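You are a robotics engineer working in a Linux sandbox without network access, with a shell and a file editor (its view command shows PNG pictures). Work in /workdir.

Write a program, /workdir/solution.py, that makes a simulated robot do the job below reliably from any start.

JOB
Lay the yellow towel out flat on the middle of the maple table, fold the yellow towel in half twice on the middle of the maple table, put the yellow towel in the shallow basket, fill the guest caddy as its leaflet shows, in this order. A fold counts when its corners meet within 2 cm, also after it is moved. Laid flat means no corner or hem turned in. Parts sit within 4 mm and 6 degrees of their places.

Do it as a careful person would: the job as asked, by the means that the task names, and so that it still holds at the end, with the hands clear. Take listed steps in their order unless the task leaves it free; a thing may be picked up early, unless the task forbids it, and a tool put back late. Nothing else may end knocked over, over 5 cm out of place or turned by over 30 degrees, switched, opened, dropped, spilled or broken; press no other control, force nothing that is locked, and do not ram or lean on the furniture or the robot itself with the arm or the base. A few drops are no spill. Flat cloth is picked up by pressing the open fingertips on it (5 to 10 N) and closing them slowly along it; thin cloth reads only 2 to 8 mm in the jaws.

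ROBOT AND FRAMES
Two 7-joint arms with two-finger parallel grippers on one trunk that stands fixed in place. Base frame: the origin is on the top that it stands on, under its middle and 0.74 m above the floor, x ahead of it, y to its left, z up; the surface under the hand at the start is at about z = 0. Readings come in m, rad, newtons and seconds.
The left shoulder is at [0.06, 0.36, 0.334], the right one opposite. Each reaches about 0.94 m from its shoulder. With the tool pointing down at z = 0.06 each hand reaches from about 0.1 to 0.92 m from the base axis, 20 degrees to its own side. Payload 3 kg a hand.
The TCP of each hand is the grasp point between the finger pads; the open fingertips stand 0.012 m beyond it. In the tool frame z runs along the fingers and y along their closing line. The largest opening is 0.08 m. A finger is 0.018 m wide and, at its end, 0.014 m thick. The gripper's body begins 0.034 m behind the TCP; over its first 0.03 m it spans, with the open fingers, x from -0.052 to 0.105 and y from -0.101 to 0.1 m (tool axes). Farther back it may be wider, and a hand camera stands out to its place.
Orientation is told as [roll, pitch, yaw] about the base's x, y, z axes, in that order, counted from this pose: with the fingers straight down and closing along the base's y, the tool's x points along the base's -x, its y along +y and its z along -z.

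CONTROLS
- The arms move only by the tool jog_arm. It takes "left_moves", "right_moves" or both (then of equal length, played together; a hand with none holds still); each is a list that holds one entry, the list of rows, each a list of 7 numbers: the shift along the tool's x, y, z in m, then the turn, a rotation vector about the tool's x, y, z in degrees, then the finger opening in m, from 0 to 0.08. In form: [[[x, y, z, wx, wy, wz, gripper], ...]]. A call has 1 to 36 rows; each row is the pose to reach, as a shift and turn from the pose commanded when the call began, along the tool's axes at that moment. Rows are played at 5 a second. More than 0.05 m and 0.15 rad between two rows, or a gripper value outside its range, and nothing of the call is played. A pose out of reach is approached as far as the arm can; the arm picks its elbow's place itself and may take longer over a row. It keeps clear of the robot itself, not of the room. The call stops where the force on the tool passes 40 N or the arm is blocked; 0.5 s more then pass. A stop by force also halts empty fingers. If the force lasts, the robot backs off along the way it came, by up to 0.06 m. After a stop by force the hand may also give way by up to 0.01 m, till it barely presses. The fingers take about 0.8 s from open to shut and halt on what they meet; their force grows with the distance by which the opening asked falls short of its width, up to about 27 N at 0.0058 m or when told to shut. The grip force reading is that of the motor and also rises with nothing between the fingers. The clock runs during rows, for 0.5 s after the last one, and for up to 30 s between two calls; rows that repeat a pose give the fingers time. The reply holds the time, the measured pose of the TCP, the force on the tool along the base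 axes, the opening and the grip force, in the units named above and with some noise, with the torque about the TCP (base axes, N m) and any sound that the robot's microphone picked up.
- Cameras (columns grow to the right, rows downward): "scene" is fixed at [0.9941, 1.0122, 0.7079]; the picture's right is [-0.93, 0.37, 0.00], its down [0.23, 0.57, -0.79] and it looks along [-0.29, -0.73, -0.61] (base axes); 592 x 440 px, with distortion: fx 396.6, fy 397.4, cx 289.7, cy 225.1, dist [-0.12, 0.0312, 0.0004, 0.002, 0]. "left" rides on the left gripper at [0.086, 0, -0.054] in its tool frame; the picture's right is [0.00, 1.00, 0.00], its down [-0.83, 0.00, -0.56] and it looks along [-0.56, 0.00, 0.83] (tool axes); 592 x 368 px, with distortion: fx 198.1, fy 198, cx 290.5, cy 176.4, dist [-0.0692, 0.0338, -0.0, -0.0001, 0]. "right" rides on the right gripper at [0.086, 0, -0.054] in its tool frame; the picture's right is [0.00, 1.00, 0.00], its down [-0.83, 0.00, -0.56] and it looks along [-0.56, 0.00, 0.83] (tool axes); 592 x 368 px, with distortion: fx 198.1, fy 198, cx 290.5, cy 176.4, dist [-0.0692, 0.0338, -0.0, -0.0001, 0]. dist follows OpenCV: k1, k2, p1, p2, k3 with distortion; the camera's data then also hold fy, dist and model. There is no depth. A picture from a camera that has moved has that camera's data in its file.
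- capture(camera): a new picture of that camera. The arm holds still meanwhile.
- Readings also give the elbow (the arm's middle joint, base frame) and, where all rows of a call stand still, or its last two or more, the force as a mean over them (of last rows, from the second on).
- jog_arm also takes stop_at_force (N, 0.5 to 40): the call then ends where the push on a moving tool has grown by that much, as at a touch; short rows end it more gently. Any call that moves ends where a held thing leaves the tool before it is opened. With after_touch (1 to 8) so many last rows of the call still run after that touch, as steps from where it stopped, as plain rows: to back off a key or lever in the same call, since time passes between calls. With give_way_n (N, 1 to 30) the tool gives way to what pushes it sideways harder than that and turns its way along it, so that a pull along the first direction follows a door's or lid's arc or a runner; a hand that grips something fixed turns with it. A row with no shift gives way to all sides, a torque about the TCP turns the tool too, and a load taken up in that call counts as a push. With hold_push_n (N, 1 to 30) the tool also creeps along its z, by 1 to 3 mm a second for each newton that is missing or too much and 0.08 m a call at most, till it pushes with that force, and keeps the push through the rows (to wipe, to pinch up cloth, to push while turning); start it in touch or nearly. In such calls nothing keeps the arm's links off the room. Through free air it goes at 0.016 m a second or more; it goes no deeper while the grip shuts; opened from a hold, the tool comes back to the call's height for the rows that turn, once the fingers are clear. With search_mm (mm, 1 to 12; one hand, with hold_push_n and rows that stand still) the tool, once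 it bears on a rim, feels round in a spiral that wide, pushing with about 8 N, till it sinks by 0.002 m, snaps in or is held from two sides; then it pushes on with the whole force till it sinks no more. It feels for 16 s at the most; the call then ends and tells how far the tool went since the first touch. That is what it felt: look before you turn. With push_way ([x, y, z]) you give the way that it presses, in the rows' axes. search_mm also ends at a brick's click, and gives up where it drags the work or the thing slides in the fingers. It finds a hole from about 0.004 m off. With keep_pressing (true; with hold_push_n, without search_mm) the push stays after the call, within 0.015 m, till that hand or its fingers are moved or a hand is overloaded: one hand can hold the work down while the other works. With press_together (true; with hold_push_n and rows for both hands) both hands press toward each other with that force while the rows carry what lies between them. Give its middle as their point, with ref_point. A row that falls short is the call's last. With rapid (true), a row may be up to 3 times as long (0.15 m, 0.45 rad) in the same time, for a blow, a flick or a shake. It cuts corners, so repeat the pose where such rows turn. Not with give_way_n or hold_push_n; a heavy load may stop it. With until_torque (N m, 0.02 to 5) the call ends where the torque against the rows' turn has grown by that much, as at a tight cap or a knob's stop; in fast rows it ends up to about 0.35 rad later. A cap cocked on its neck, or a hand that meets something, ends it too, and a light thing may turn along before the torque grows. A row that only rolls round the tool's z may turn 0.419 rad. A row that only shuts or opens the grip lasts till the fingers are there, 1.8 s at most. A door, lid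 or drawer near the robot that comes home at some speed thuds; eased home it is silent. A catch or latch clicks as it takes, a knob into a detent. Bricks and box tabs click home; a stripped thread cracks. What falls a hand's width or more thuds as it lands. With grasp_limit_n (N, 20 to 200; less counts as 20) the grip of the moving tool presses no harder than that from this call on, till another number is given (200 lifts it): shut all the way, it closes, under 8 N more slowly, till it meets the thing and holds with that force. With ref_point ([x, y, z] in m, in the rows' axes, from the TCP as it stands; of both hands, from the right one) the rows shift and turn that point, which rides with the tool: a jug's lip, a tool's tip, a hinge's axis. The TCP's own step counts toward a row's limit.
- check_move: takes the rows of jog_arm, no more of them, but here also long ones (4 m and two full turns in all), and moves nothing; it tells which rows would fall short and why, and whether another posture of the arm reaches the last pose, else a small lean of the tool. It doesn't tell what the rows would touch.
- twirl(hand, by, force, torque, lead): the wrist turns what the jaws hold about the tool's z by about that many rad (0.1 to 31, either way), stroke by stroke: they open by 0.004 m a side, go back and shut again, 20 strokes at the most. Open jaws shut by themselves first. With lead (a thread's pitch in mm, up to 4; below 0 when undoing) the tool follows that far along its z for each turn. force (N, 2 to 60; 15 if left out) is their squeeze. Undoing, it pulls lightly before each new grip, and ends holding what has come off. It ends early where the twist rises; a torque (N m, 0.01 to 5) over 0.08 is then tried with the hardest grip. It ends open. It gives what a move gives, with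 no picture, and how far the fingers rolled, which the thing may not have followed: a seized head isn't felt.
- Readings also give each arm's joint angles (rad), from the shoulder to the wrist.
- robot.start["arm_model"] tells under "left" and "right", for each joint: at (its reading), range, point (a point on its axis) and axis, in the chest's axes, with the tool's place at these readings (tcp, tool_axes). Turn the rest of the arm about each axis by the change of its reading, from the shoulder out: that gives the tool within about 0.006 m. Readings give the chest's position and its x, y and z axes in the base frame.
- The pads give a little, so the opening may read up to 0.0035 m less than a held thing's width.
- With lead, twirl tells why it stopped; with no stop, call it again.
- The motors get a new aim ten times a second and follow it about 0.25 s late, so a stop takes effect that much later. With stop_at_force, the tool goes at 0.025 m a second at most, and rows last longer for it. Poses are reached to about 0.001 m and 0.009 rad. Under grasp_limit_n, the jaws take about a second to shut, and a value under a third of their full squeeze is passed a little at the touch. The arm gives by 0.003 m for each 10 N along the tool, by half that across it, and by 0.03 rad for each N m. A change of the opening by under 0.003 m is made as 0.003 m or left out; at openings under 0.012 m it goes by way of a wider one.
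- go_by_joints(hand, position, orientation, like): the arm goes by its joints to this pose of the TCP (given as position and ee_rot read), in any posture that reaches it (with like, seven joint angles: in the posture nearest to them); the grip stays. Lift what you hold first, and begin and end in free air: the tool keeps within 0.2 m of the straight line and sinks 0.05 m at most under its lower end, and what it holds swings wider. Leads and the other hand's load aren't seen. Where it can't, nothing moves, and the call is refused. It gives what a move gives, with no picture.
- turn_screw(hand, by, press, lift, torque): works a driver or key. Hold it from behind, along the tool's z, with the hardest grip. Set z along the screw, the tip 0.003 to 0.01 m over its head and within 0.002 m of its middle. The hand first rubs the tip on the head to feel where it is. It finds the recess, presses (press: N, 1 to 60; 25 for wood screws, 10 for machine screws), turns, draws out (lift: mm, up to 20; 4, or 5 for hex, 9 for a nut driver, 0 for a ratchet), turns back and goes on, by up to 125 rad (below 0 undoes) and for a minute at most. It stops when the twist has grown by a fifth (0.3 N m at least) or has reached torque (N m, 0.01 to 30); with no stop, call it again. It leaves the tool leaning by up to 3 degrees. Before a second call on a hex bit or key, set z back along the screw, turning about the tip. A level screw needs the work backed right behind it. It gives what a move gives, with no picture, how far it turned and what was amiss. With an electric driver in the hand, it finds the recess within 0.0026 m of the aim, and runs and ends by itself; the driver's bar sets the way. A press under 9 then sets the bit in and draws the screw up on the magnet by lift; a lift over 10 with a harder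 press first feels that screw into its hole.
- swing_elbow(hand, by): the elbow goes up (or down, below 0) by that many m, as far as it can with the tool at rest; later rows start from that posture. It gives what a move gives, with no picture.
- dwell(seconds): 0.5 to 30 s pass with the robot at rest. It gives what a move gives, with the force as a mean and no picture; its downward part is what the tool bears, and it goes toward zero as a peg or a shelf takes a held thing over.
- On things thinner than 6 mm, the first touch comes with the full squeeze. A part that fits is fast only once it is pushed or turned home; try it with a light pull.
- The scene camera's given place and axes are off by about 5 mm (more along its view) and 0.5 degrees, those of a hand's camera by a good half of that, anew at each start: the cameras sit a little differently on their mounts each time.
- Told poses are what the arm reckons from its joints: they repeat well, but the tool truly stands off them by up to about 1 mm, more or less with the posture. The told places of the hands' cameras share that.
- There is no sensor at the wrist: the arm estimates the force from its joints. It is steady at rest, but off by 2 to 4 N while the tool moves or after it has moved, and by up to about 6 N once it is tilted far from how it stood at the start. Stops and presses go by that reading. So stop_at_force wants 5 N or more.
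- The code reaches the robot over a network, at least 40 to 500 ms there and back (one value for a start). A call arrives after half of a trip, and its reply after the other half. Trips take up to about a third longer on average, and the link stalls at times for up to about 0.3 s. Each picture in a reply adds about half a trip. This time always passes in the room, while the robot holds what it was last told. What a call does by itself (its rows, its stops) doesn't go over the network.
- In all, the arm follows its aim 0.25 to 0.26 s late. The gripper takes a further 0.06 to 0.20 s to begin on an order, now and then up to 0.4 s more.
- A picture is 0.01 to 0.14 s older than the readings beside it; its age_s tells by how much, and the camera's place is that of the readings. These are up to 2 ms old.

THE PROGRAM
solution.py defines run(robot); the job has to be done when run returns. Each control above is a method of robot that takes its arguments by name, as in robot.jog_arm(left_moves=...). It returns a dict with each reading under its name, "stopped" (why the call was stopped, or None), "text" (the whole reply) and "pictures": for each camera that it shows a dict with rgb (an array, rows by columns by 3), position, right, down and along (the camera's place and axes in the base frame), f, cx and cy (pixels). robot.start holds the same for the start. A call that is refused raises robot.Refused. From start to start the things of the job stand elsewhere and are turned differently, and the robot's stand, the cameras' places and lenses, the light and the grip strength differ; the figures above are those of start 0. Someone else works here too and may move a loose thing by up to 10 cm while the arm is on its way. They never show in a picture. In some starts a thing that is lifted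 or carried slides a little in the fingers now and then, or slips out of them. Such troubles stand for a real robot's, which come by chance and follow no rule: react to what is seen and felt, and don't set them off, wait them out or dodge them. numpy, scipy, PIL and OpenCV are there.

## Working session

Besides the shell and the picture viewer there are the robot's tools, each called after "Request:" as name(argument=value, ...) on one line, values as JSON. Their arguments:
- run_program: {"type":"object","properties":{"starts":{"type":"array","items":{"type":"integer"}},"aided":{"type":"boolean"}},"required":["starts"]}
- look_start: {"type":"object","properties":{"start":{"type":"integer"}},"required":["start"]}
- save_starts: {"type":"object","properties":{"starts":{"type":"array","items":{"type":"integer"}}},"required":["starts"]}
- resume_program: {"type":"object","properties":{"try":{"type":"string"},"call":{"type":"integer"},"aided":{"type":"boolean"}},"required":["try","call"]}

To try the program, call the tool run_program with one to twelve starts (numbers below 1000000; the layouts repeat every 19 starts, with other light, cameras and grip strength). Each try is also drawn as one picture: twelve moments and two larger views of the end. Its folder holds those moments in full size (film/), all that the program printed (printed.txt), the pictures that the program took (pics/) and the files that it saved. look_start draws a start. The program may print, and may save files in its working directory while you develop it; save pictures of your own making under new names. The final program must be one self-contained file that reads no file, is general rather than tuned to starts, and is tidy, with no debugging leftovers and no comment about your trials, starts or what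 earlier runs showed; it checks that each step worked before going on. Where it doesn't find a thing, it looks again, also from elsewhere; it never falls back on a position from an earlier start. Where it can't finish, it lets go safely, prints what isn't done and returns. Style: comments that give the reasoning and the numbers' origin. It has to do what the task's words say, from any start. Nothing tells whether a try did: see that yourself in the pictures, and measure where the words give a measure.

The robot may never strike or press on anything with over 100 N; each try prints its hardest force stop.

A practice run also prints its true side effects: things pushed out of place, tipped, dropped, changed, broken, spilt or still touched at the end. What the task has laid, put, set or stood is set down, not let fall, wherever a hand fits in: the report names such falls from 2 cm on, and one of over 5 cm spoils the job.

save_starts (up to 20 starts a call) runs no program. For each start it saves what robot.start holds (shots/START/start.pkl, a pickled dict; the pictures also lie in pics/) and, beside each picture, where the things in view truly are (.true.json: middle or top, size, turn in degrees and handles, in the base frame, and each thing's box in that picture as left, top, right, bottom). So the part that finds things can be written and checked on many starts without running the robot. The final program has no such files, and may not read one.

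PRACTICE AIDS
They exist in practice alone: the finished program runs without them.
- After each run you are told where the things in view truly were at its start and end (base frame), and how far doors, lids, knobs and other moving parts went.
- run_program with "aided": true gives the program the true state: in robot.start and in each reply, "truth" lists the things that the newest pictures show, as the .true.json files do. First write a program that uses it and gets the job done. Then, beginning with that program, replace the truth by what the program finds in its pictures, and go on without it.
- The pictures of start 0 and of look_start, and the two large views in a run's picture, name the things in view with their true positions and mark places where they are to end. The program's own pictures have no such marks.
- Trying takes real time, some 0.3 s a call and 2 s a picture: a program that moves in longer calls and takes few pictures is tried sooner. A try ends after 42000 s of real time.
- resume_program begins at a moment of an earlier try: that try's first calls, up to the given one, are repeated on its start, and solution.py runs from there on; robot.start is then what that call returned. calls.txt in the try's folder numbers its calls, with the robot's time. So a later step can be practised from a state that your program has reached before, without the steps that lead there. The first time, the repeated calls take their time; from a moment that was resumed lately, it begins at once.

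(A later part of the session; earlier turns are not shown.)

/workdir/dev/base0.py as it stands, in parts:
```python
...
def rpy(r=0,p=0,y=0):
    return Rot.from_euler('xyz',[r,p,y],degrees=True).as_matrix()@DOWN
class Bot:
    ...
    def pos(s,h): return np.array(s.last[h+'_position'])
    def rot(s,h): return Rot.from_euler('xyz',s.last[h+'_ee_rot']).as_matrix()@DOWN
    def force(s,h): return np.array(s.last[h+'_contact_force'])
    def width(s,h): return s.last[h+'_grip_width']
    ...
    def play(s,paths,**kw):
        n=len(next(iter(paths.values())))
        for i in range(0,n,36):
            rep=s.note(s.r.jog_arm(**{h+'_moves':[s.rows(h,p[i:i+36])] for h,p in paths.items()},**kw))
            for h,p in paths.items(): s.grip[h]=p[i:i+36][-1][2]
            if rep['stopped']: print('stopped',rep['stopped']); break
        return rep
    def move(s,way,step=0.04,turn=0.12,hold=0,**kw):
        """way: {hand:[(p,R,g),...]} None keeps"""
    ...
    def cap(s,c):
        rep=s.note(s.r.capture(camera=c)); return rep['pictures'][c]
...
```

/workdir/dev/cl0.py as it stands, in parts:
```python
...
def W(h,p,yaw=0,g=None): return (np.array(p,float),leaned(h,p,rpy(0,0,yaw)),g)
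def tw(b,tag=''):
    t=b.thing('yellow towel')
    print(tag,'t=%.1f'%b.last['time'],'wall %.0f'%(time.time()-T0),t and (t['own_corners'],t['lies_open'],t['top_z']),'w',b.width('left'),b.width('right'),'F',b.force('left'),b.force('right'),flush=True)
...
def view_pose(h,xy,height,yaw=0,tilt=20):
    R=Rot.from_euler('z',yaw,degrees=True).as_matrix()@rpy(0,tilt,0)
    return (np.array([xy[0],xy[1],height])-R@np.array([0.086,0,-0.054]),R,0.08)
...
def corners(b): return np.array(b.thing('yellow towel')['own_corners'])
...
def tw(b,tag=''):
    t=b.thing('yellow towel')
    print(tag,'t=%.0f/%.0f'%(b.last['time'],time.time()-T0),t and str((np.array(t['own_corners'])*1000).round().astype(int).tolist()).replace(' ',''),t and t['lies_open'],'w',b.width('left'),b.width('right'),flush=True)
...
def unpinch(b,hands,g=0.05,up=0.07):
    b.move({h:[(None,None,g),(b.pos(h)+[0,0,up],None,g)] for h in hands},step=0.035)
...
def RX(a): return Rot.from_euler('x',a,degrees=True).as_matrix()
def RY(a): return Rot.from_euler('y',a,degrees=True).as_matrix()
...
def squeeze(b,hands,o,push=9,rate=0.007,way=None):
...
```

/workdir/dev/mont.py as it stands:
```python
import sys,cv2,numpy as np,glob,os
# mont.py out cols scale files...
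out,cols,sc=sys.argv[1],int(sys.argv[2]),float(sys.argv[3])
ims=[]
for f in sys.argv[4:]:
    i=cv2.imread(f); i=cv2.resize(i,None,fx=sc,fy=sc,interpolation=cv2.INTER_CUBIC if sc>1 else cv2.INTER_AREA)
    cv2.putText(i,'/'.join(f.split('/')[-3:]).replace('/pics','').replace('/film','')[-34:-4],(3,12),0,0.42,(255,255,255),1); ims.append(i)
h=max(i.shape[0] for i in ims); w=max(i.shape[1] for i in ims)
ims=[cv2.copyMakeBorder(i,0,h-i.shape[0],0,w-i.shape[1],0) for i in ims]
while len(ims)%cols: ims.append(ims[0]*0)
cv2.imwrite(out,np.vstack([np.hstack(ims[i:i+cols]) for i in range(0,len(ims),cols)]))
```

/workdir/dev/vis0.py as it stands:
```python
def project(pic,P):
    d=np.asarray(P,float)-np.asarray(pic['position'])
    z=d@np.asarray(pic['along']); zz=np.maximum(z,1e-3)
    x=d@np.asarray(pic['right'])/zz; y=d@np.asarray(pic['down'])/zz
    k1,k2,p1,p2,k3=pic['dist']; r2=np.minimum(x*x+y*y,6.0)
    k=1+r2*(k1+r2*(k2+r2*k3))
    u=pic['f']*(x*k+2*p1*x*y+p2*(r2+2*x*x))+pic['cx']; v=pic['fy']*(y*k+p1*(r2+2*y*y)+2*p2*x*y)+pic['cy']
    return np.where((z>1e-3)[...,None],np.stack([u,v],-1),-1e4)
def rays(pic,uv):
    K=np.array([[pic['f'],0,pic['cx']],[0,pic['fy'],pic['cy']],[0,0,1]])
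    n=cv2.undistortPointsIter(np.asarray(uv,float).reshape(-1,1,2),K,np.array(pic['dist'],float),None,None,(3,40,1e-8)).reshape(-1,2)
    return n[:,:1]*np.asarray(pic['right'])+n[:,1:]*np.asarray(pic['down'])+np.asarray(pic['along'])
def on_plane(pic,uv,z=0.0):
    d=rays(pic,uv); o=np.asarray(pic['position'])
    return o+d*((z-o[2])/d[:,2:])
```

Request:
resume_program(try="015_start11", call=108, aided=true)

```text
start 11: the program ran to its end; ended at 242 s after 21 calls; force stops 0; side effects: none; picture: runs/022_start11/film.png
truly, at the start (base frame, m): yellow towel middle [0.537, 0.279, 0.022], its own corners [[0.521, 0.218, 0.003], [0.447, 0.337, 0.004], [0.51, 0.342, 0.041], [0.593, 0.185, 0.003]], 29% lying open; middle of the maple table top [0.46, 0.28, 0.0], turned 90.0 degrees; towel basket top [0.489, 0.637, 0.008], turned 93.0 degrees; bamboo guest caddy middle [0.644, -0.125, 0.008], turned 87.0 degrees; mini shampoo middle [0.403, -0.013, 0.043], turned 95.0 degrees; mini lotion middle [0.418, -0.168, 0.043], turned 95.0 degrees; mini body wash middle [0.408, -0.062, 0.043], turned 95.0 degrees; votive candle middle [0.413, -0.115, 0.025], turned 95.0 degrees; round guest dish middle [0.474, -0.02, 0.015], turned 95.0 degrees; guest cup middle [0.486, -0.149, 0.039], turned 95.0 degrees; round guest soap middle [0.482, -0.086, 0.015], turned 95.0 degrees; gray toiletry tray middle [0.447, -0.087, 0.007], turned 95.0 degrees; shallow basket middle [0.489, 0.637, 0.023], turned 93.0 degrees
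truly, at the end (base frame, m): yellow towel middle [0.498, 0.339, 0.014], its own corners [[0.515, 0.229, 0.003], [0.524, 0.223, 0.004], [0.544, 0.224, 0.005], [0.521, 0.245, 0.003]], 26% lying open; middle of the maple table top [0.46, 0.28, 0.0], turned 90.0 degrees; bamboo guest caddy middle [0.644, -0.125, 0.008], turned 87.0 degrees; mini shampoo middle [0.403, -0.013, 0.043], turned 95.0 degrees; mini lotion middle [0.418, -0.168, 0.043], turned 95.0 degrees; mini body wash middle [0.408, -0.062, 0.043], turned 95.0 degrees; votive candle middle [0.413, -0.115, 0.025], turned 95.0 degrees; round guest dish middle [0.474, -0.02, 0.015], turned 95.0 degrees; guest cup middle [0.486, -0.149, 0.039], turned 95.0 degrees; round guest soap middle [0.482, -0.086, 0.015], turned 95.0 degrees; red t-shirt middle [0.347, -0.361, 0.036], its own corners (two of the hem, then the upper outer ends) [[0.426, -0.357, 0.005], [0.354, -0.365, 0.005], [0.298, -0.263, 0.005], [0.402, -0.438, 0.005]], the middle of its top edge [0.263, -0.338, 0.009], 20% lying open; small wash tub middle [0.35, -0.352, 0.023], turned 90.0 degrees; gray toiletry tray middle [0.447, -0.087, 0.007], turned 95.0 degrees; shallow basket middle [0.489, 0.637, 0.023], turned 93.0 degrees; guest caddy leaflet middle [0.215, 0.01, 0.133], turned 98.0 degrees
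 t=216/9 [[544,228,3],[555,218,5],[579,225,10],[546,246,3]] 0.28 w 0.0795 0.0799
  pushed t=222/29 [[524,229,3],[534,219,10],[545,226,15],[527,246,3]] 0.25 w 0.0303 0.0799
  back t=224/39 [[524,227,3],[534,217,5],[556,223,8],[528,245,3]] 0.27 w 0.0303 0.0799
  pushed t=230/62 [[524,248,3],[534,254,4],[557,253,14],[529,258,3]] 0.25 w 0.0303 0.0799
  back t=232/79 [[523,231,3],[532,226,5],[554,225,6],[528,247,3]] 0.27 w 0.0303 0.0799
  pushed t=238/107 [[515,230,3],[524,225,4],[539,226,7],[521,246,3]] 0.25 w 0.0303 0.0799
  back t=240/120 [[515,229,3],[524,223,4],[544,224,5],[521,245,3]] 0.26 w 0.0303 0.0799
 t=241/126 [[515,229,3],[524,223,4],[544,224,5],[521,245,3]] 0.26 w 0.0799 0.0799
```

```bash
cd /workdir; d=$(ls -d runs/022*); python3 dev/mont.py v/a.png 3 0.9 $d/pics/*left.png
```

```text
(no output)
```

View /workdir/v/a.png

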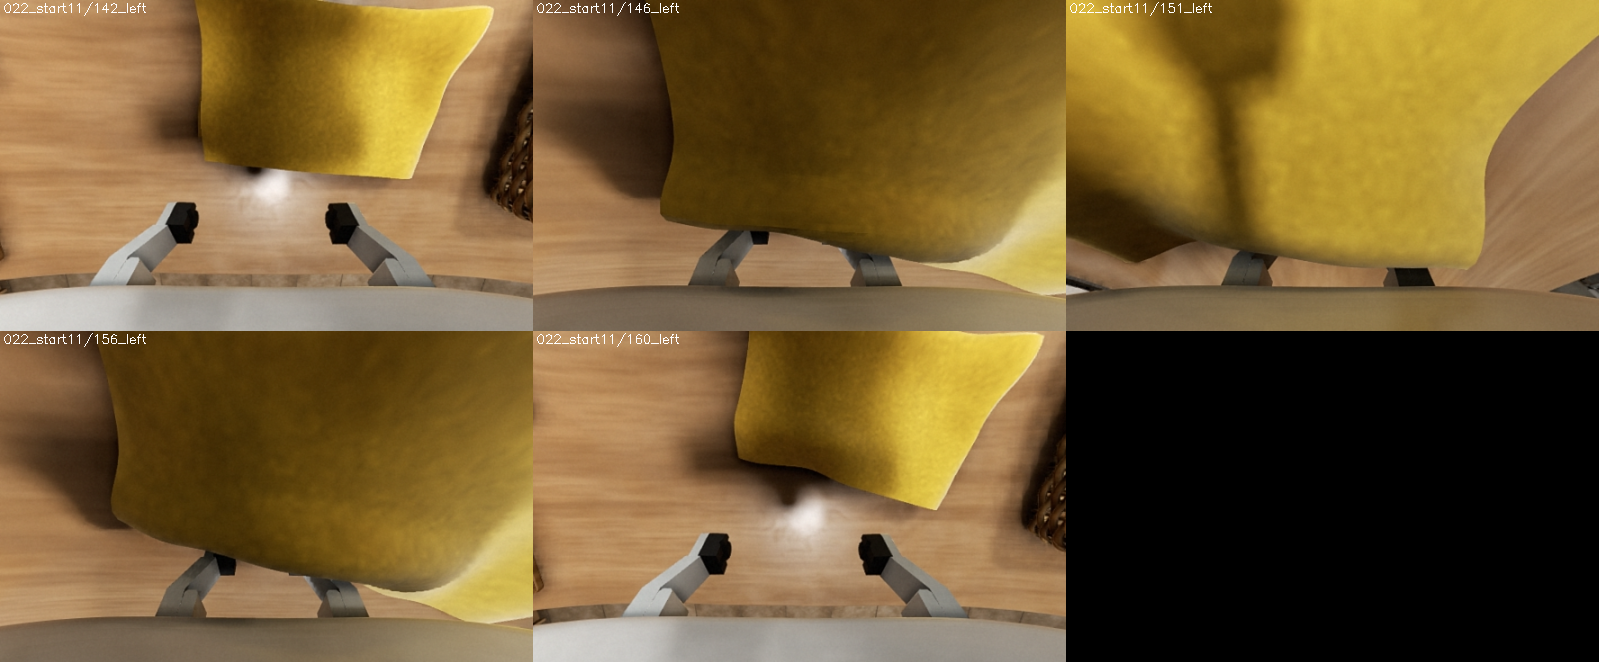

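```bash
cd /workdir; cut -c1-130 runs/013_start11/printed.txt; sed -n '56,62p' runs/013_start11/calls.txt; cat > dev/e17.py <<'E'
def pair(x,y,z,d,lean,roll=0,g=0.0):
    return {'right':(np.array([x-d/2,y,z]),RX(roll)@rpy(0,-lean,0),g),'left':(np.array([x+d/2,y,z]),RX(roll)@rpy(0,-lean,180),g)}
def seq(ps): return {h:[p[h] for p in ps] for h in('left','right')}
def side(x,yl,yr,z,g=0.0,pitch=0):
    return {'right':(np.array([x,yr,z]),RY(pitch)@rpy(0,0,90),g),'left':(np.array([x,yl,z]),RY(pitch)@rpy(0,0,-90),g)}
def run2(robot):
    b=Bot(robot); tw(b); c=corners(b)[:,:2]; x,y=c.mean(0); d=0.236; lean=10
    b.move({'left':[([0.66,0.42,0.24],rpy(0,0,-90),0.05),([0.69,y+0.03,0.12],rpy(0,-lean,180),0.05)],'right':[([0.45,0.1,0.24],rpy(0,0,0),0.05),([0.44,y-0.03,0.12],rpy(0,-lean,0),0.05)]},turn=0.14)
    b.move(seq([pair(x,y,z,d,lean,g=0.05) for z in(0.06,0.028,0.018)]),turn=0.14)
    if b.pos('left')[2]>0.04: return
    squeeze(b,('left','right'),0.05,push=8,way=b.rot('right').T@[0,0,-1.0]); tw(b,'pinch')
    x-=0.02
    b.move(seq([pair(x,y,0.10,d,lean),pair(x,y-0.03,0.225,d,lean)]),hold=1); tw(b,'hang')
    L=0.210; y0=0.05
    b.move(seq([pair(x,y0,0.235,d,lean)]),hold=2); tw(b,'hang')
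    b.move(seq([pair(x,y0+h,z,d,lean,r) for h,z,r in [(0,L+0.006,0),(0.09,L-0.008,0),(0.15,L-0.035,0),(0.27,0.05,8),(0.29,0.028,10)]]),step=0.03); tw(b,'lay1')
    unpinch(b,('left','right'))
    b.move({'right':[([0.42,0.2,0.2],None,None),W('right',[0.5,-0.05,0.3],45)],'left':[([0.66,0.36,0.2],None,None),view_pose('left',[0.55,0.24],0.26,-90)]},turn=0.14); b.cap('left'); tw(b,'fold1?')
E
cat dev/base0.py dev/vis0.py dev/cl0.py dev/e17.py > solution.py
```

```text
  closed 7.5s [0.0177 1.9    0.0188 1.4   ] [ 0.0172 10.4     0.0074  0.016   7.      0.0044]
pinch t=126/76 [[484,461,2],[447,100,2],[701,68,5],[641,444,9]] 0.85 w 0.0074 0.0044
hang t=131/115 [[735,437,296],[749,90,279],[790,70,80],[772,478,71]] 0.23 w 0.0044 0.0041
lay t=135/146 [[435,433,7],[442,81,3],[693,53,6],[702,470,3]] 0.93 w 0.0037 0.0041
flat? t=140/171 [[429,455,3],[431,61,3],[693,54,6],[701,470,3]] 0.98 w 0.0795 0.0799
  closed 12.8s [0.0177 1.9    0.0168 1.6   ] [0.016  8.2    0.0037 0.0159 8.2    0.0078]
pinch mid t=156/293 [[450,466,3],[444,57,3],[674,54,7],[682,469,3]] 0.9 w 0.0037 0.0078
hang mid t=159/323 [[559,466,50],[557,59,50],[586,55,52],[575,470,50]] 0.14 w 0.0037 0.0041
lay mid t=163/377 [[517,470,3],[519,61,3],[562,62,3],[559,472,3]] 0.48 w 0.0041 0.0041
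fold1? t=169/422 [[511,467,3],[518,61,3],[561,62,3],[556,470,3]] 0.48 w 0.0799 0.0799
56 137.7 s jog_arm
57 139.7 s jog_arm
58 139.8 s capture
59 140.1 s capture
60 143.6 s jog_arm
61 156.4 s jog_arm
62 156.6 s capture
```

Request:
resume_program(try="013_start11", call=59, aided=true)

```text
start 11: the program ran to its end; ended at 171 s after 15 calls; force stops 0; side effects: none; picture: runs/023_start11/film.png
truly, at the start (base frame, m): yellow towel middle [0.537, 0.279, 0.022], its own corners [[0.521, 0.218, 0.003], [0.447, 0.337, 0.004], [0.51, 0.342, 0.041], [0.593, 0.185, 0.003]], 29% lying open; middle of the maple table top [0.46, 0.28, 0.0], turned 90.0 degrees; towel basket top [0.489, 0.637, 0.008], turned 93.0 degrees; bamboo guest caddy middle [0.644, -0.125, 0.008], turned 87.0 degrees; mini shampoo middle [0.403, -0.013, 0.043], turned 95.0 degrees; mini lotion middle [0.418, -0.168, 0.043], turned 95.0 degrees; mini body wash middle [0.408, -0.062, 0.043], turned 95.0 degrees; votive candle middle [0.413, -0.115, 0.025], turned 95.0 degrees; round guest dish middle [0.474, -0.02, 0.015], turned 95.0 degrees; guest cup middle [0.486, -0.149, 0.039], turned 95.0 degrees; round guest soap middle [0.482, -0.086, 0.015], turned 95.0 degrees; gray toiletry tray middle [0.447, -0.087, 0.007], turned 95.0 degrees; shallow basket middle [0.489, 0.637, 0.023], turned 93.0 degrees
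truly, at the end (base frame, m): yellow towel middle [0.55, 0.251, 0.007], its own corners [[0.412, 0.16, 0.004], [0.411, 0.157, 0.01], [0.685, 0.153, 0.011], [0.688, 0.158, 0.004]], 49% lying open; middle of the maple table top [0.46, 0.28, 0.0], turned 90.0 degrees; towel basket top [0.489, 0.637, 0.008], turned 93.0 degrees; bamboo guest caddy middle [0.644, -0.125, 0.008], turned 87.0 degrees; mini shampoo middle [0.403, -0.013, 0.043], turned 95.0 degrees; mini lotion middle [0.418, -0.168, 0.043], turned 95.0 degrees; mini body wash middle [0.408, -0.062, 0.043], turned 95.0 degrees; votive candle middle [0.413, -0.115, 0.025], turned 95.0 degrees; round guest dish middle [0.474, -0.02, 0.015], turned 95.0 degrees; guest cup middle [0.486, -0.149, 0.039], turned 95.0 degrees; round guest soap middle [0.482, -0.086, 0.015], turned 95.0 degrees; gray toiletry tray middle [0.447, -0.087, 0.007], turned 95.0 degrees; guest caddy leaflet middle [0.215, 0.01, 0.133], turned 98.0 degrees; red t-shirt middle [0.347, -0.361, 0.036], its own corners (two of the hem, then the upper outer ends) [[0.426, -0.357, 0.005], [0.354, -0.365, 0.005], [0.298, -0.263, 0.005], [0.402, -0.438, 0.005]], the middle of its top edge [0.263, -0.338, 0.009], 20% lying open; small wash tub middle [0.35, -0.352, 0.023], turned 90.0 degrees
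 t=140/2 [[429,455,3],[431,61,3],[693,54,6],[701,470,3]] 0.98 w 0.0795 0.0799
  closed 9.3s [0.0172 8.3    0.0059 0.0164 8.8    0.0041]
pinch t=156/95 [[430,443,3],[429,76,3],[705,76,6],[707,447,3]] 0.91 w 0.0059 0.0041
hang t=159/117 [[413,238,20],[411,228,21],[684,227,19],[682,256,19]] 0.08 w 0.0056 0.0041
hang t=161/136 [[413,54,34],[411,48,36],[683,56,31],[678,90,34]] 0.08 w 0.0056 0.0041
lay1 t=165/174 [[411,162,4],[410,159,11],[685,155,11],[689,160,5]] 0.48 w 0.0056 0.0041
fold1? t=171/200 [[412,160,4],[411,157,10],[685,153,11],[688,158,4]] 0.49 w 0.0777 0.05
```

```bash
cd /workdir; tail -2 runs/023_start11/calls.txt; cat > dev/e18.py <<'E'
def seq(ps): return {h:[p[h] for p in ps] for h in('left','right')}
def side(x,yl,yr,z,g=0.0,pitch=0,lean=5):
    return {'right':(np.array([x,yr,z]),RY(pitch)@rpy(0,-lean,90),g),'left':(np.array([x,yl,z]),RY(pitch)@rpy(0,-lean,-90),g)}
def look(b,tag):
    b.move({'right':[W('right',[0.5,-0.05,0.3],45)],'left':[view_pose('left',[0.53,0.24],0.22,-90)]},turn=0.14); b.cap('left'); tw(b,tag)
def run2(robot):
    b=Bot(robot); tw(b); c=corners(b)[:,:2]; x=c[:,0].mean(); yr=c[:,1].max()+0.018; yl=c[:,1].mean()+0.208-0.022; o=0.056
    b.move(seq([side(x,yl+0.03,yr-0.05,0.15,o)]+[side(x,yl,yr,z,o) for z in(0.06,0.033,0.023)]),turn=0.14)
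    if b.pos('left')[2]>0.04: return
    squeeze(b,('left','right'),o,push=9); b.cap('left'); b.cap('right'); tw(b,'pinch')
    L=0.139
    b.move(seq([side(x,yl,yr,0.16)]),hold=1); b.cap('left'); b.cap('right'); tw(b,'hang')
    x0=0.68
    b.move(seq([side(x0,yl,yr,0.16)]),hold=2); tw(b,'hang')
    b.move(seq([side(x0-h,yl,yr,z,0,r) for h,z,r in [(0,L+0.006,0),(0.08,L-0.006,-8),(0.13,L-0.026,-15),(0.22,0.05,-22),(0.24,0.036,-22)]]),step=0.025); b.cap('left'); b.cap('right'); tw(b,'lay2')
    unpinch(b,('left','right')); look(b,'fold2?')
E
cat dev/base0.py dev/vis0.py dev/cl0.py dev/e18.py > solution.py
```

```text
73 171.1 s capture
74 171.3 s capture
```

Request:
resume_program(try="023_start11", call=74, aided=true)

```text
start 11: the program ran to its end; ended at 198 s after 21 calls; force stops 0; side effects: none; picture: runs/024_start11/film.png
truly, at the start (base frame, m): yellow towel middle [0.537, 0.279, 0.022], its own corners [[0.521, 0.218, 0.003], [0.447, 0.337, 0.004], [0.51, 0.342, 0.041], [0.593, 0.185, 0.003]], 29% lying open; middle of the maple table top [0.46, 0.28, 0.0], turned 90.0 degrees; towel basket top [0.489, 0.637, 0.008], turned 93.0 degrees; bamboo guest caddy middle [0.644, -0.125, 0.008], turned 87.0 degrees; mini shampoo middle [0.403, -0.013, 0.043], turned 95.0 degrees; mini lotion middle [0.418, -0.168, 0.043], turned 95.0 degrees; mini body wash middle [0.408, -0.062, 0.043], turned 95.0 degrees; votive candle middle [0.413, -0.115, 0.025], turned 95.0 degrees; round guest dish middle [0.474, -0.02, 0.015], turned 95.0 degrees; guest cup middle [0.486, -0.149, 0.039], turned 95.0 degrees; round guest soap middle [0.482, -0.086, 0.015], turned 95.0 degrees; gray toiletry tray middle [0.447, -0.087, 0.007], turned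 95.0 degrees; shallow basket middle [0.489, 0.637, 0.023], turned 93.0 degrees
truly, at the end (base frame, m): yellow towel middle [0.679, 0.236, 0.024], its own corners [[0.67, 0.139, 0.003], [0.639, 0.14, 0.003], [0.704, 0.129, 0.003], [0.68, 0.14, 0.003]], 18% lying open; middle of the maple table top [0.46, 0.28, 0.0], turned 90.0 degrees; towel basket top [0.489, 0.637, 0.008], turned 93.0 degrees; bamboo guest caddy middle [0.644, -0.125, 0.008], turned 87.0 degrees; mini shampoo middle [0.403, -0.013, 0.043], turned 95.0 degrees; mini lotion middle [0.418, -0.168, 0.043], turned 95.0 degrees; mini body wash middle [0.408, -0.062, 0.043], turned 95.0 degrees; votive candle middle [0.413, -0.115, 0.025], turned 95.0 degrees; round guest dish middle [0.474, -0.02, 0.015], turned 95.0 degrees; guest cup middle [0.486, -0.149, 0.039], turned 95.0 degrees; round guest soap middle [0.482, -0.086, 0.015], turned 95.0 degrees; gray toiletry tray middle [0.447, -0.087, 0.007], turned 95.0 degrees; guest caddy leaflet middle [0.215, 0.01, 0.133], turned 98.0 degrees; red t-shirt middle [0.347, -0.361, 0.036], its own corners (two of the hem, then the upper outer ends) [[0.426, -0.357, 0.005], [0.354, -0.365, 0.005], [0.298, -0.263, 0.005], [0.402, -0.438, 0.005]], the middle of its top edge [0.263, -0.338, 0.009], 20% lying open; small wash tub middle [0.35, -0.352, 0.023], turned 90.0 degrees
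 t=171/1 [[412,160,4],[411,157,10],[685,153,11],[688,158,4]] 0.49 w 0.0777 0.05
stopped stopped in row 9 (left hand): the held thing left the tool; the commanded pose is now the measured one
  closed 10.3s [0.0188 8.7    0.0081 0.0216 8.5    0.0089]
pinch t=185/90 [[433,156,5],[433,153,11],[660,153,12],[668,157,6]] 0.42 w 0.0081 0.0089
hang t=187/116 [[534,153,20],[528,153,31],[563,150,36],[547,155,21]] 0.1 w 0.0081 0.0081
hang t=190/136 [[674,152,22],[668,151,33],[696,149,38],[686,154,24]] 0.09 w 0.0081 0.0081
lay2 t=191/160 [[666,146,23],[654,147,35],[695,143,38],[680,147,25]] 0.1 w 0.0081 0.0081
fold2? t=197/217 [[670,139,3],[639,140,3],[704,129,3],[680,140,3]] 0.18 w 0.0799 0.0503
```

```bash
cd /workdir; sed -n '75,90p' runs/024_start11/calls.txt | tr '\n' ';'; python3 - <<'E'
s=open('dev/base0.py').read()
s=s.replace("            if rep['stopped']: print('stopped',rep['stopped']); break\n","            if rep['stopped']: print('stopped',rep['stopped'][:70]); break\n            if not kw and any(np.linalg.norm(s.pos(h)-p[i:i+36][-1][0])>0.012 for h,p in paths.items()): raise SystemError('short: '+rep['text'][:300])\n")
open('dev/base0.py','w').write(s)
s=open('dev/e18.py').read()
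i=s.index('def run2')
open('dev/cl0.py','a').write(s[:i])
open('dev/e19.py','w').write('''def run2(robot):
    b=Bot(robot); yl=b.pos('left')[1]; yr=b.pos('right')[1]; L=0.139; x0=0.64
    for k,(r1,r2,r3) in enumerate([(0,0,0),(-30,-35,-30),(-8,-15,-22)]):
        b.move(seq([side(b.pos('left')[0],yl,yr,0.16),side(x0,yl,yr,0.16,0,r1)]),hold=2); tw(b,'hang')
        b.move(seq([side(x0-h,yl,yr,z,0,r) for h,z,r in [(0,L+0.006,r1),(0.08,L-0.006,r1),(0.13,L-0.026,r2),(0.22,0.05,r3),(0.24,0.038,r3)]]),step=0.025); b.cap('left'); tw(b,'lay2')
    unpinch(b,('left','right')); look(b,'fold2?')
''')
E
cat dev/base0.py dev/vis0.py dev/cl0.py dev/e19.py > solution.py; cat runs/024_start11/printed.txt | head -0; ls runs/024_start11/pics | tr '\n' ' '
```

```text
75 171.6 s capture;76 174.5 s jog_arm;77 178.7 s jog_arm;78 184.8 s jog_arm;79 184.9 s capture;80 185.1 s capture;81 185.4 s capture;82 187.1 s jog_arm;83 187.2 s capture;84 187.5 s capture;85 187.7 s capture;86 190.0 s jog_arm;87 190.1 s capture;88 191.1 s jog_arm;89 191.2 s capture;90 191.4 s capture;100_scene.json 100_scene.png 101_scene.json 101_scene.png 106_left.json 106_left.png 107_right.json 107_right.png 108_scene.json 108_scene.png 110_left.json 110_left.png 111_right.json 111_right.png 112_scene.json 112_scene.png 114_scene.json 114_scene.png 116_left.json 116_left.png 117_right.json 117_right.png 118_scene.json 118_scene.png 121_left.json 121_left.png 122_scene.json 122_scene.png 
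```

Request:
resume_program(try="024_start11", call=85, aided=true)

```text
start 11: the program ran to its end; ended at 202 s after 11 calls; force stops 0; side effects: fingertip towel is still touched; picture: runs/025_start11/film.png
truly, at the start (base frame, m): yellow towel middle [0.537, 0.279, 0.022], its own corners [[0.521, 0.218, 0.003], [0.447, 0.337, 0.004], [0.51, 0.342, 0.041], [0.593, 0.185, 0.003]], 29% lying open; middle of the maple table top [0.46, 0.28, 0.0], turned 90.0 degrees; towel basket top [0.489, 0.637, 0.008], turned 93.0 degrees; bamboo guest caddy middle [0.644, -0.125, 0.008], turned 87.0 degrees; mini shampoo middle [0.403, -0.013, 0.043], turned 95.0 degrees; mini lotion middle [0.418, -0.168, 0.043], turned 95.0 degrees; mini body wash middle [0.408, -0.062, 0.043], turned 95.0 degrees; votive candle middle [0.413, -0.115, 0.025], turned 95.0 degrees; round guest dish middle [0.474, -0.02, 0.015], turned 95.0 degrees; guest cup middle [0.486, -0.149, 0.039], turned 95.0 degrees; round guest soap middle [0.482, -0.086, 0.015], turned 95.0 degrees; gray toiletry tray middle [0.447, -0.087, 0.007], turned 95.0 degrees; shallow basket middle [0.489, 0.637, 0.023], turned 93.0 degrees
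truly, at the end (base frame, m): yellow towel middle [0.427, 0.248, 0.045], its own corners [[0.468, 0.147, 0.003], [0.446, 0.145, 0.003], [0.471, 0.147, 0.016], [0.477, 0.15, 0.009]], 17% lying open; middle of the maple table top [0.46, 0.28, 0.0], turned 90.0 degrees; towel basket top [0.489, 0.637, 0.008], turned 93.0 degrees; bamboo guest caddy middle [0.644, -0.125, 0.008], turned 87.0 degrees; mini shampoo middle [0.403, -0.013, 0.043], turned 95.0 degrees; mini lotion middle [0.418, -0.168, 0.043], turned 95.0 degrees; mini body wash middle [0.408, -0.062, 0.043], turned 95.0 degrees; votive candle middle [0.413, -0.115, 0.025], turned 95.0 degrees; round guest dish middle [0.474, -0.02, 0.015], turned 95.0 degrees; guest cup middle [0.486, -0.149, 0.039], turned 95.0 degrees; round guest soap middle [0.482, -0.086, 0.015], turned 95.0 degrees; guest caddy leaflet middle [0.167, 0.001, 0.133], turned 102.0 degrees; gray toiletry tray middle [0.447, -0.087, 0.007], turned 95.0 degrees; shallow basket middle [0.489, 0.637, 0.023], turned 93.0 degrees
hang t=190/18 [[635,153,22],[628,153,33],[659,150,38],[648,155,23]] 0.09 w 0.0081 0.0081
lay2 t=193/56 [[509,153,3],[478,149,3],[504,151,18],[513,155,11]] 0.23 w 0.0081 0.0081
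hang t=197/89 [[665,154,20],[652,157,26],[680,152,40],[678,157,22]] 0.1 w 0.0078 0.0078
lay2 t=201/128 [[525,153,3],[504,150,3],[516,152,21],[530,156,13]] 0.25 w 0.0074 0.0078
short: time: 202.4
left_position: [0.4018, 0.3422, 0.0986]
left_ee_rot: [0.267, -0.083, -1.592]
left_contact_force: [-0.8, -1.2, -0.5]
left_moment: [-0.11, 0.05, -0.29]
left_grip_width: 0.0074
left_finger_force: 35.1
left_joint angles: [1.548, -0.314, -1.895, 2.831, -1.665, 0.117, -0.325]
left_elbow: [0.13
```

```bash
cd /workdir; cat > dev/e20.py <<'E'
def run2(robot):
    b=Bot(robot); c=corners(b)[:,:2]; xf=c[:,0].max(); xn=c[:,0].min(); yr=c[:,1].max()+0.016; yl=c[:,1].mean()+0.208-0.020; o=0.05; x=xf-0.028
    b.move(seq([side(x-0.03,yl+0.03,yr-0.05,0.15,o,lean=10)]+[side(x,yl,yr,z,o,lean=10) for z in(0.06,0.033,0.022)]),turn=0.14)
    squeeze(b,('left','right'),o,push=9); b.cap('left'); b.cap('right'); tw(b,'pinch')
    m=(xf+xn)/2; r=x-m
    b.move(seq([side(m+r*np.cos(a),yl,yr,0.022+0.85*r*np.sin(a),lean=10) for a in np.radians([30,60,90])]),step=0.025); b.cap('left'); b.cap('right'); tw(b,'top')
    b.move(seq([side(m+r*np.cos(a),yl,yr,0.036+0.75*r*np.sin(a),lean=10) for a in np.radians([120,150,170])]),step=0.025); b.cap('left'); b.cap('right'); tw(b,'over')
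    b.move(seq([side(m-r,yl,yr,0.05,0.05,lean=10)]),hold=2); b.cap('left'); b.cap('right'); tw(b,'open')
    b.move(seq([side(m-r-0.03,yl,yr,0.06,0.05,lean=10),side(m-r-0.03,yl,yr,0.12,0.05,lean=10)]),step=0.02)
    look(b,'fold2?')
E
cat dev/base0.py dev/vis0.py dev/cl0.py dev/e20.py > solution.py
```

```text
(no output)
```

Request:
resume_program(try="023_start11", call=74, aided=true)

```text
start 11: the program ran to its end; ended at 197 s after 21 calls; force stops 0; side effects: none; picture: runs/026_start11/film.png
truly, at the start (base frame, m): yellow towel middle [0.537, 0.279, 0.022], its own corners [[0.521, 0.218, 0.003], [0.447, 0.337, 0.004], [0.51, 0.342, 0.041], [0.593, 0.185, 0.003]], 29% lying open; middle of the maple table top [0.46, 0.28, 0.0], turned 90.0 degrees; towel basket top [0.489, 0.637, 0.008], turned 93.0 degrees; bamboo guest caddy middle [0.644, -0.125, 0.008], turned 87.0 degrees; mini shampoo middle [0.403, -0.013, 0.043], turned 95.0 degrees; mini lotion middle [0.418, -0.168, 0.043], turned 95.0 degrees; mini body wash middle [0.408, -0.062, 0.043], turned 95.0 degrees; votive candle middle [0.413, -0.115, 0.025], turned 95.0 degrees; round guest dish middle [0.474, -0.02, 0.015], turned 95.0 degrees; guest cup middle [0.486, -0.149, 0.039], turned 95.0 degrees; round guest soap middle [0.482, -0.086, 0.015], turned 95.0 degrees; gray toiletry tray middle [0.447, -0.087, 0.007], turned 95.0 degrees; shallow basket middle [0.489, 0.637, 0.023], turned 93.0 degrees
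truly, at the end (base frame, m): yellow towel middle [0.463, 0.25, 0.011], its own corners [[0.434, 0.154, 0.003], [0.433, 0.151, 0.008], [0.36, 0.155, 0.003], [0.38, 0.157, 0.009]], 32% lying open; middle of the maple table top [0.46, 0.28, 0.0], turned 90.0 degrees; towel basket top [0.489, 0.637, 0.008], turned 93.0 degrees; bamboo guest caddy middle [0.644, -0.125, 0.008], turned 87.0 degrees; mini shampoo middle [0.403, -0.013, 0.043], turned 95.0 degrees; mini lotion middle [0.418, -0.168, 0.043], turned 95.0 degrees; mini body wash middle [0.408, -0.062, 0.043], turned 95.0 degrees; votive candle middle [0.413, -0.115, 0.025], turned 95.0 degrees; round guest dish middle [0.474, -0.02, 0.015], turned 95.0 degrees; guest cup middle [0.486, -0.149, 0.039], turned 95.0 degrees; round guest soap middle [0.482, -0.086, 0.015], turned 95.0 degrees; gray toiletry tray middle [0.447, -0.087, 0.007], turned 95.0 degrees; guest caddy leaflet middle [0.215, 0.01, 0.133], turned 98.0 degrees; red t-shirt middle [0.347, -0.361, 0.036], its own corners (two of the hem, then the upper outer ends) [[0.426, -0.357, 0.005], [0.354, -0.365, 0.005], [0.298, -0.263, 0.005], [0.402, -0.438, 0.005]], the middle of its top edge [0.263, -0.338, 0.009], 20% lying open; small wash tub middle [0.35, -0.352, 0.023], turned 90.0 degrees
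  closed 8.4s [ 0.0198 11.3     0.0085  0.0198 11.3     0.0081]
pinch t=183/71 [[434,154,4],[434,150,10],[678,164,7],[674,166,2]] 0.45 w 0.0085 0.0081
top t=186/100 [[434,154,4],[434,151,11],[563,158,95],[559,159,78]] 0.26 w 0.0063 0.0081
over t=189/131 [[434,154,3],[433,151,8],[455,159,35],[455,160,25]] 0.22 w 0.0063 0.0081
open t=191/155 [[434,154,3],[433,151,9],[453,156,39],[456,161,29]] 0.24 w 0.05 0.0503
fold2? t=197/176 [[434,154,3],[433,151,8],[360,155,3],[380,157,9]] 0.32 w 0.0795 0.0503
```

```bash
cd /workdir; d=$(ls -d runs/026*); python3 dev/mont.py v/a.png 3 0.8 $d/pics/*left.png $d/pics/*right.png
```

```text
(no output)
```

View /workdir/v/a.png

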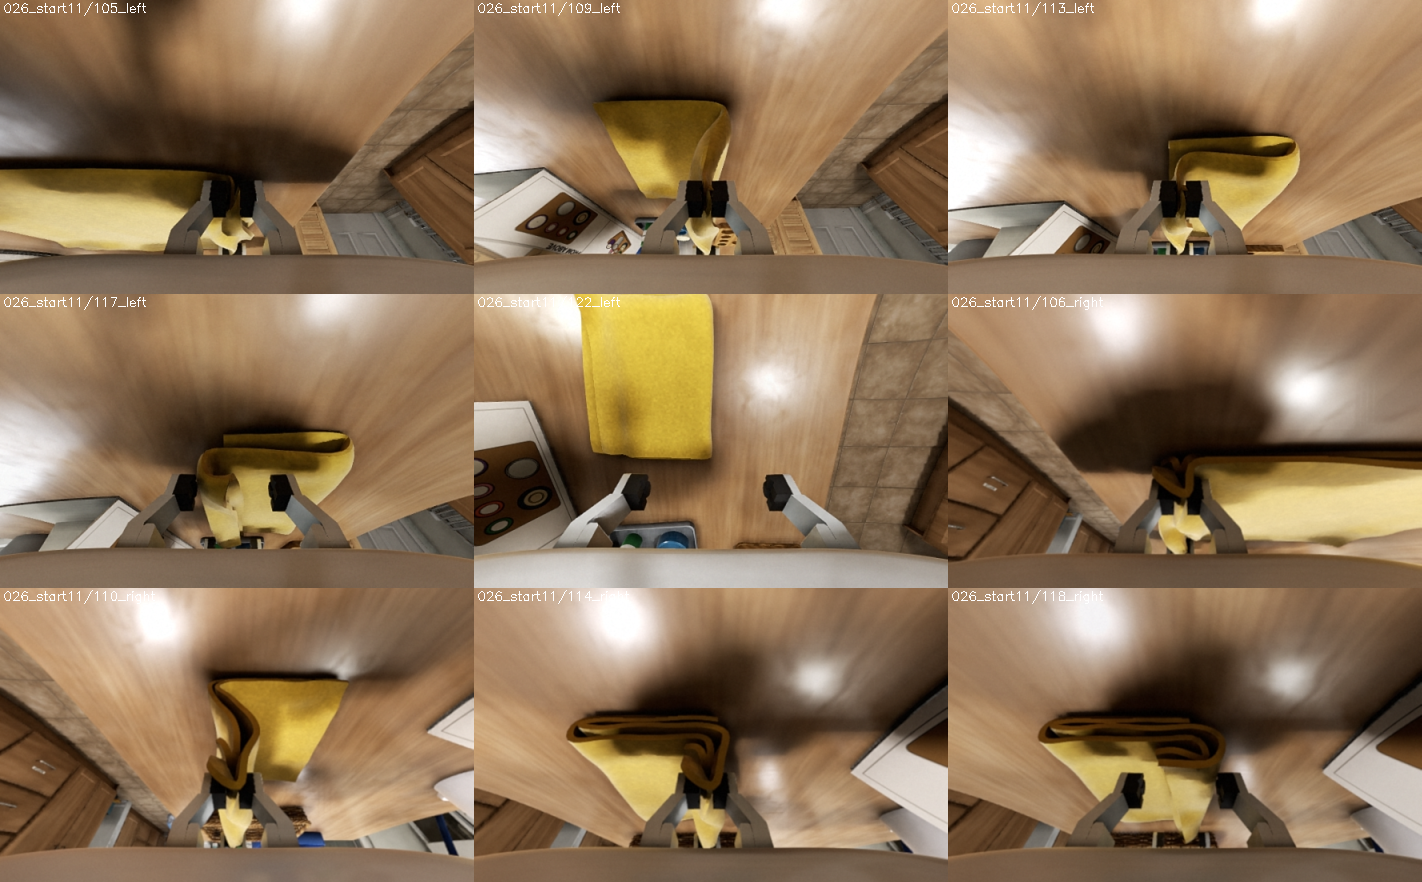

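```bash
cd /workdir; cat > dev/e21.py <<'E'
def run2(robot):
    b=Bot(robot); yl=b.pos('left')[1]; yr=b.pos('right')[1]; x0=0.70
    for k,prof in enumerate([[(0,0.14,55),(0.07,0.122,55),(0.12,0.09,55),(0.15,0.072,52),(0.18,0.052,40),(0.20,0.036,25)],
                             [(0,0.135,78),(0.07,0.115,78),(0.11,0.098,72),(0.15,0.078,58),(0.18,0.056,43),(0.20,0.036,25)]]):
        r1=-prof[0][2]
        b.move(seq([side(0.58,yl,yr,0.16,0,-15),side(x0,yl,yr,0.16,0,r1)]),hold=2,turn=0.14); tw(b,'hang')
        b.move(seq([side(x0-h,yl,yr,z,0,-r) for h,z,r in prof[:3]]),step=0.025,turn=0.14); b.cap('right'); tw(b,'touch'); print(b.last['left_joint angles'],b.last['right_joint angles'])
        b.move(seq([side(x0-h,yl,yr,z,0,-r) for h,z,r in prof[3:]]),step=0.025,turn=0.14); b.cap('right'); tw(b,'lay2')
    b.move(seq([side(0.50,yl,yr,0.036,0.045,-15),side(0.49,yl,yr,0.10,0.045,0)]),turn=0.14); b.cap('right'); tw(b,'open'); look(b,'fold2?')
E
cat dev/base0.py dev/vis0.py dev/cl0.py dev/e21.py > solution.py
```

```text
(no output)
```

Request:
resume_program(try="024_start11", call=85, aided=true)

```text
start 11: the program ran to its end; ended at 199 s after 9 calls; force stops 0; side effects: guest caddy leaflet is still touched; fingertip towel is still touched; picture: runs/027_start11/film.png
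truly, at the start (base frame, m): yellow towel middle [0.537, 0.279, 0.022], its own corners [[0.521, 0.218, 0.003], [0.447, 0.337, 0.004], [0.51, 0.342, 0.041], [0.593, 0.185, 0.003]], 29% lying open; middle of the maple table top [0.46, 0.28, 0.0], turned 90.0 degrees; towel basket top [0.489, 0.637, 0.008], turned 93.0 degrees; bamboo guest caddy middle [0.644, -0.125, 0.008], turned 87.0 degrees; mini shampoo middle [0.403, -0.013, 0.043], turned 95.0 degrees; mini lotion middle [0.418, -0.168, 0.043], turned 95.0 degrees; mini body wash middle [0.408, -0.062, 0.043], turned 95.0 degrees; votive candle middle [0.413, -0.115, 0.025], turned 95.0 degrees; round guest dish middle [0.474, -0.02, 0.015], turned 95.0 degrees; guest cup middle [0.486, -0.149, 0.039], turned 95.0 degrees; round guest soap middle [0.482, -0.086, 0.015], turned 95.0 degrees; gray toiletry tray middle [0.447, -0.087, 0.007], turned 95.0 degrees; shallow basket middle [0.489, 0.637, 0.023], turned 93.0 degrees
truly, at the end (base frame, m): yellow towel middle [0.71, 0.249, 0.1], its own corners [[0.718, 0.151, 0.029], [0.711, 0.153, 0.031], [0.74, 0.15, 0.058], [0.727, 0.155, 0.033]], 12% lying open; middle of the maple table top [0.46, 0.28, 0.0], turned 90.0 degrees; bamboo guest caddy middle [0.644, -0.125, 0.008], turned 87.0 degrees; mini shampoo middle [0.403, -0.013, 0.043], turned 95.0 degrees; mini lotion middle [0.418, -0.168, 0.043], turned 95.0 degrees; mini body wash middle [0.408, -0.062, 0.043], turned 95.0 degrees; votive candle middle [0.413, -0.115, 0.025], turned 95.0 degrees; round guest dish middle [0.474, -0.02, 0.015], turned 95.0 degrees; guest cup middle [0.486, -0.149, 0.039], turned 95.0 degrees; round guest soap middle [0.482, -0.086, 0.015], turned 95.0 degrees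; shallow basket middle [0.489, 0.637, 0.023], turned 93.0 degrees; gray toiletry tray middle [0.447, -0.087, 0.007], turned 95.0 degrees
hang t=190/34 [[718,154,26],[709,157,29],[742,151,50],[729,156,29]] 0.11 w 0.0074 0.0078
touch t=193/72 [[672,152,4],[654,149,3],[662,150,21],[677,154,16]] 0.19 w 0.0074 0.0078
[1.583, -1.391, -1.962, 2.475, -2.847, 0.745, -0.026] [1.684, 1.236, -0.993, 1.766, -0.112, 0.002, -0.108]
lay2 t=195/111 [[623,154,5],[607,151,3],[611,152,23],[628,157,17]] 0.24 w 0.007 0.007
short: time: 198.5
left_position: [0.6792, 0.3396, 0.1597]
left_ee_rot: [1.14, -0.035, -1.655]
left_contact_force: [2.2, 1.1, 1.1]
left_moment: [-0.06, 0.67, -0.2]
left_grip_width: 0.0067
left_finger_force: 31.7
left_joint angles: [1.656, -1.716, -1.799, 2.265, -2.852, 0.764, -0.321]
left_elbow: [0.1659, 0
```

```bash
cd /workdir; d=$(ls -d runs/027*); python3 dev/mont.py v/a.png 3 0.8 runs/024_start11/pics/111_right.png $d/pics/*right.png
```

```text
(no output)
```

View /workdir/v/a.png

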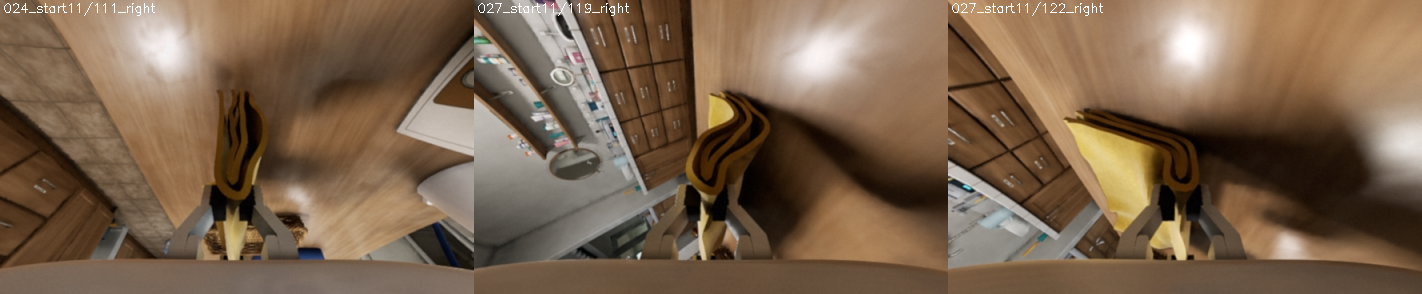

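```bash
cd /workdir; cat > dev/e22.py <<'E'
def squeeze2(b,hands,o,shift,push=9,rate=0.007):
    p0={h:b.pos(h)[:2] for h in hands}; o0=o; first=3; t=b.last['time']
    for k in range(5):
        n=max(1,int(o/rate)); gs=[o]*first+[o*(1-(i+1)/n) for i in range(n)]
        rep=b.play({h:[(np.r_[p0[h]+shift*(o0-max(g,0.008))/2,b.pos(h)[2]],b.rot(h),g) for g in gs] for h in hands},hold_push_n=push)
        if not rep['stopped']: break
        o=max(b.width(h) for h in hands); first=0
    print('  closed %.1fs'%(b.last['time']-t),np.array([(*b.pos(h),b.force(h)[2],b.width(h)) for h in hands]).ravel())
def run2(robot):
    b=Bot(robot); c=corners(b)[:,:2]; xf=c[:,0].max(); xn=c[:,0].min(); yr=c[:,1].max()+0.016; yl=c[:,1].mean()+0.208-0.020; o=0.044; x=xf-0.024
    b.move(seq([side(x-0.03,yl+0.03,yr-0.05,0.15,o,lean=10)]+[side(x,yl,yr,z,o,lean=10) for z in(0.06,0.033,0.022)]),turn=0.14)
    squeeze2(b,('left','right'),o,np.array([-1.0,0])); b.cap('left'); b.cap('right'); tw(b,'pinch')
    x=b.pos('left')[0]; xn=corners(b)[:,0].min(); m=(xn+0.272/2); r=x-m; xe=xn+0.066
    b.move(seq([side(m+r*np.cos(a),yl,yr,0.022+0.9*r*np.sin(a),lean=10) for a in np.radians([30,60,90])]),step=0.025); b.cap('left'); b.cap('right'); tw(b,'top')
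    b.move(seq([side(xe+0.015,yl,yr,0.08,lean=10),side(xe,yl,yr,0.05,lean=10)]),step=0.025); b.cap('left'); b.cap('right'); tw(b,'over')
    b.move(seq([side(xe,yl,yr,0.05,0.03,lean=10)]),hold=1); b.cap('right'); tw(b,'open')
    b.move(seq([side(xe-0.04,yl,yr,0.055,0.03,lean=10)]),step=0.02); b.cap('right'); tw(b,'plough')
    b.move(seq([side(xe-0.06,yl,yr,0.07,0.03,lean=10),side(xe-0.03,yl,yr,0.12,0.05,lean=10)]),step=0.02); b.cap('right')
    look(b,'fold2?')
    c=corners(b)[:,:2]; x=c[:,0].mean()+0.068; y=c[:,1].mean()+0.208-0.026; R=RX(-8)@rpy(0,0,0)
    b.move({'left':[([x,y,0.07],R,0.07),([x,y,0.035],R,0.07),([x,y,0.028],R,0.07)]},turn=0.14); b.cap('left')
    squeeze(b,('left',),0.07); b.cap('left'); tw(b,'pinch')
    b.move({'left':[([x,y+0.04,0.085],None,None),([0.49,0.58,0.085],None,None)]},step=0.025); b.cap('left'); tw(b,'rim')
    b.move({'left':[([0.49,0.66,0.085],None,None),([0.49,0.71,0.06],None,None),([0.49,0.715,0.04],None,None)]},step=0.02); b.cap('left'); tw(b,'in')
    b.move({'left':[([0.49,0.70,0.04],None,0.045),([0.49,0.70,0.11],None,0.045),view_pose('left',[0.50,0.63],0.22)]},turn=0.14); b.cap('left'); tw(b,'end')
E
cat dev/base0.py dev/vis0.py dev/cl0.py dev/e22.py > solution.py
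```

```text
(no output)
```

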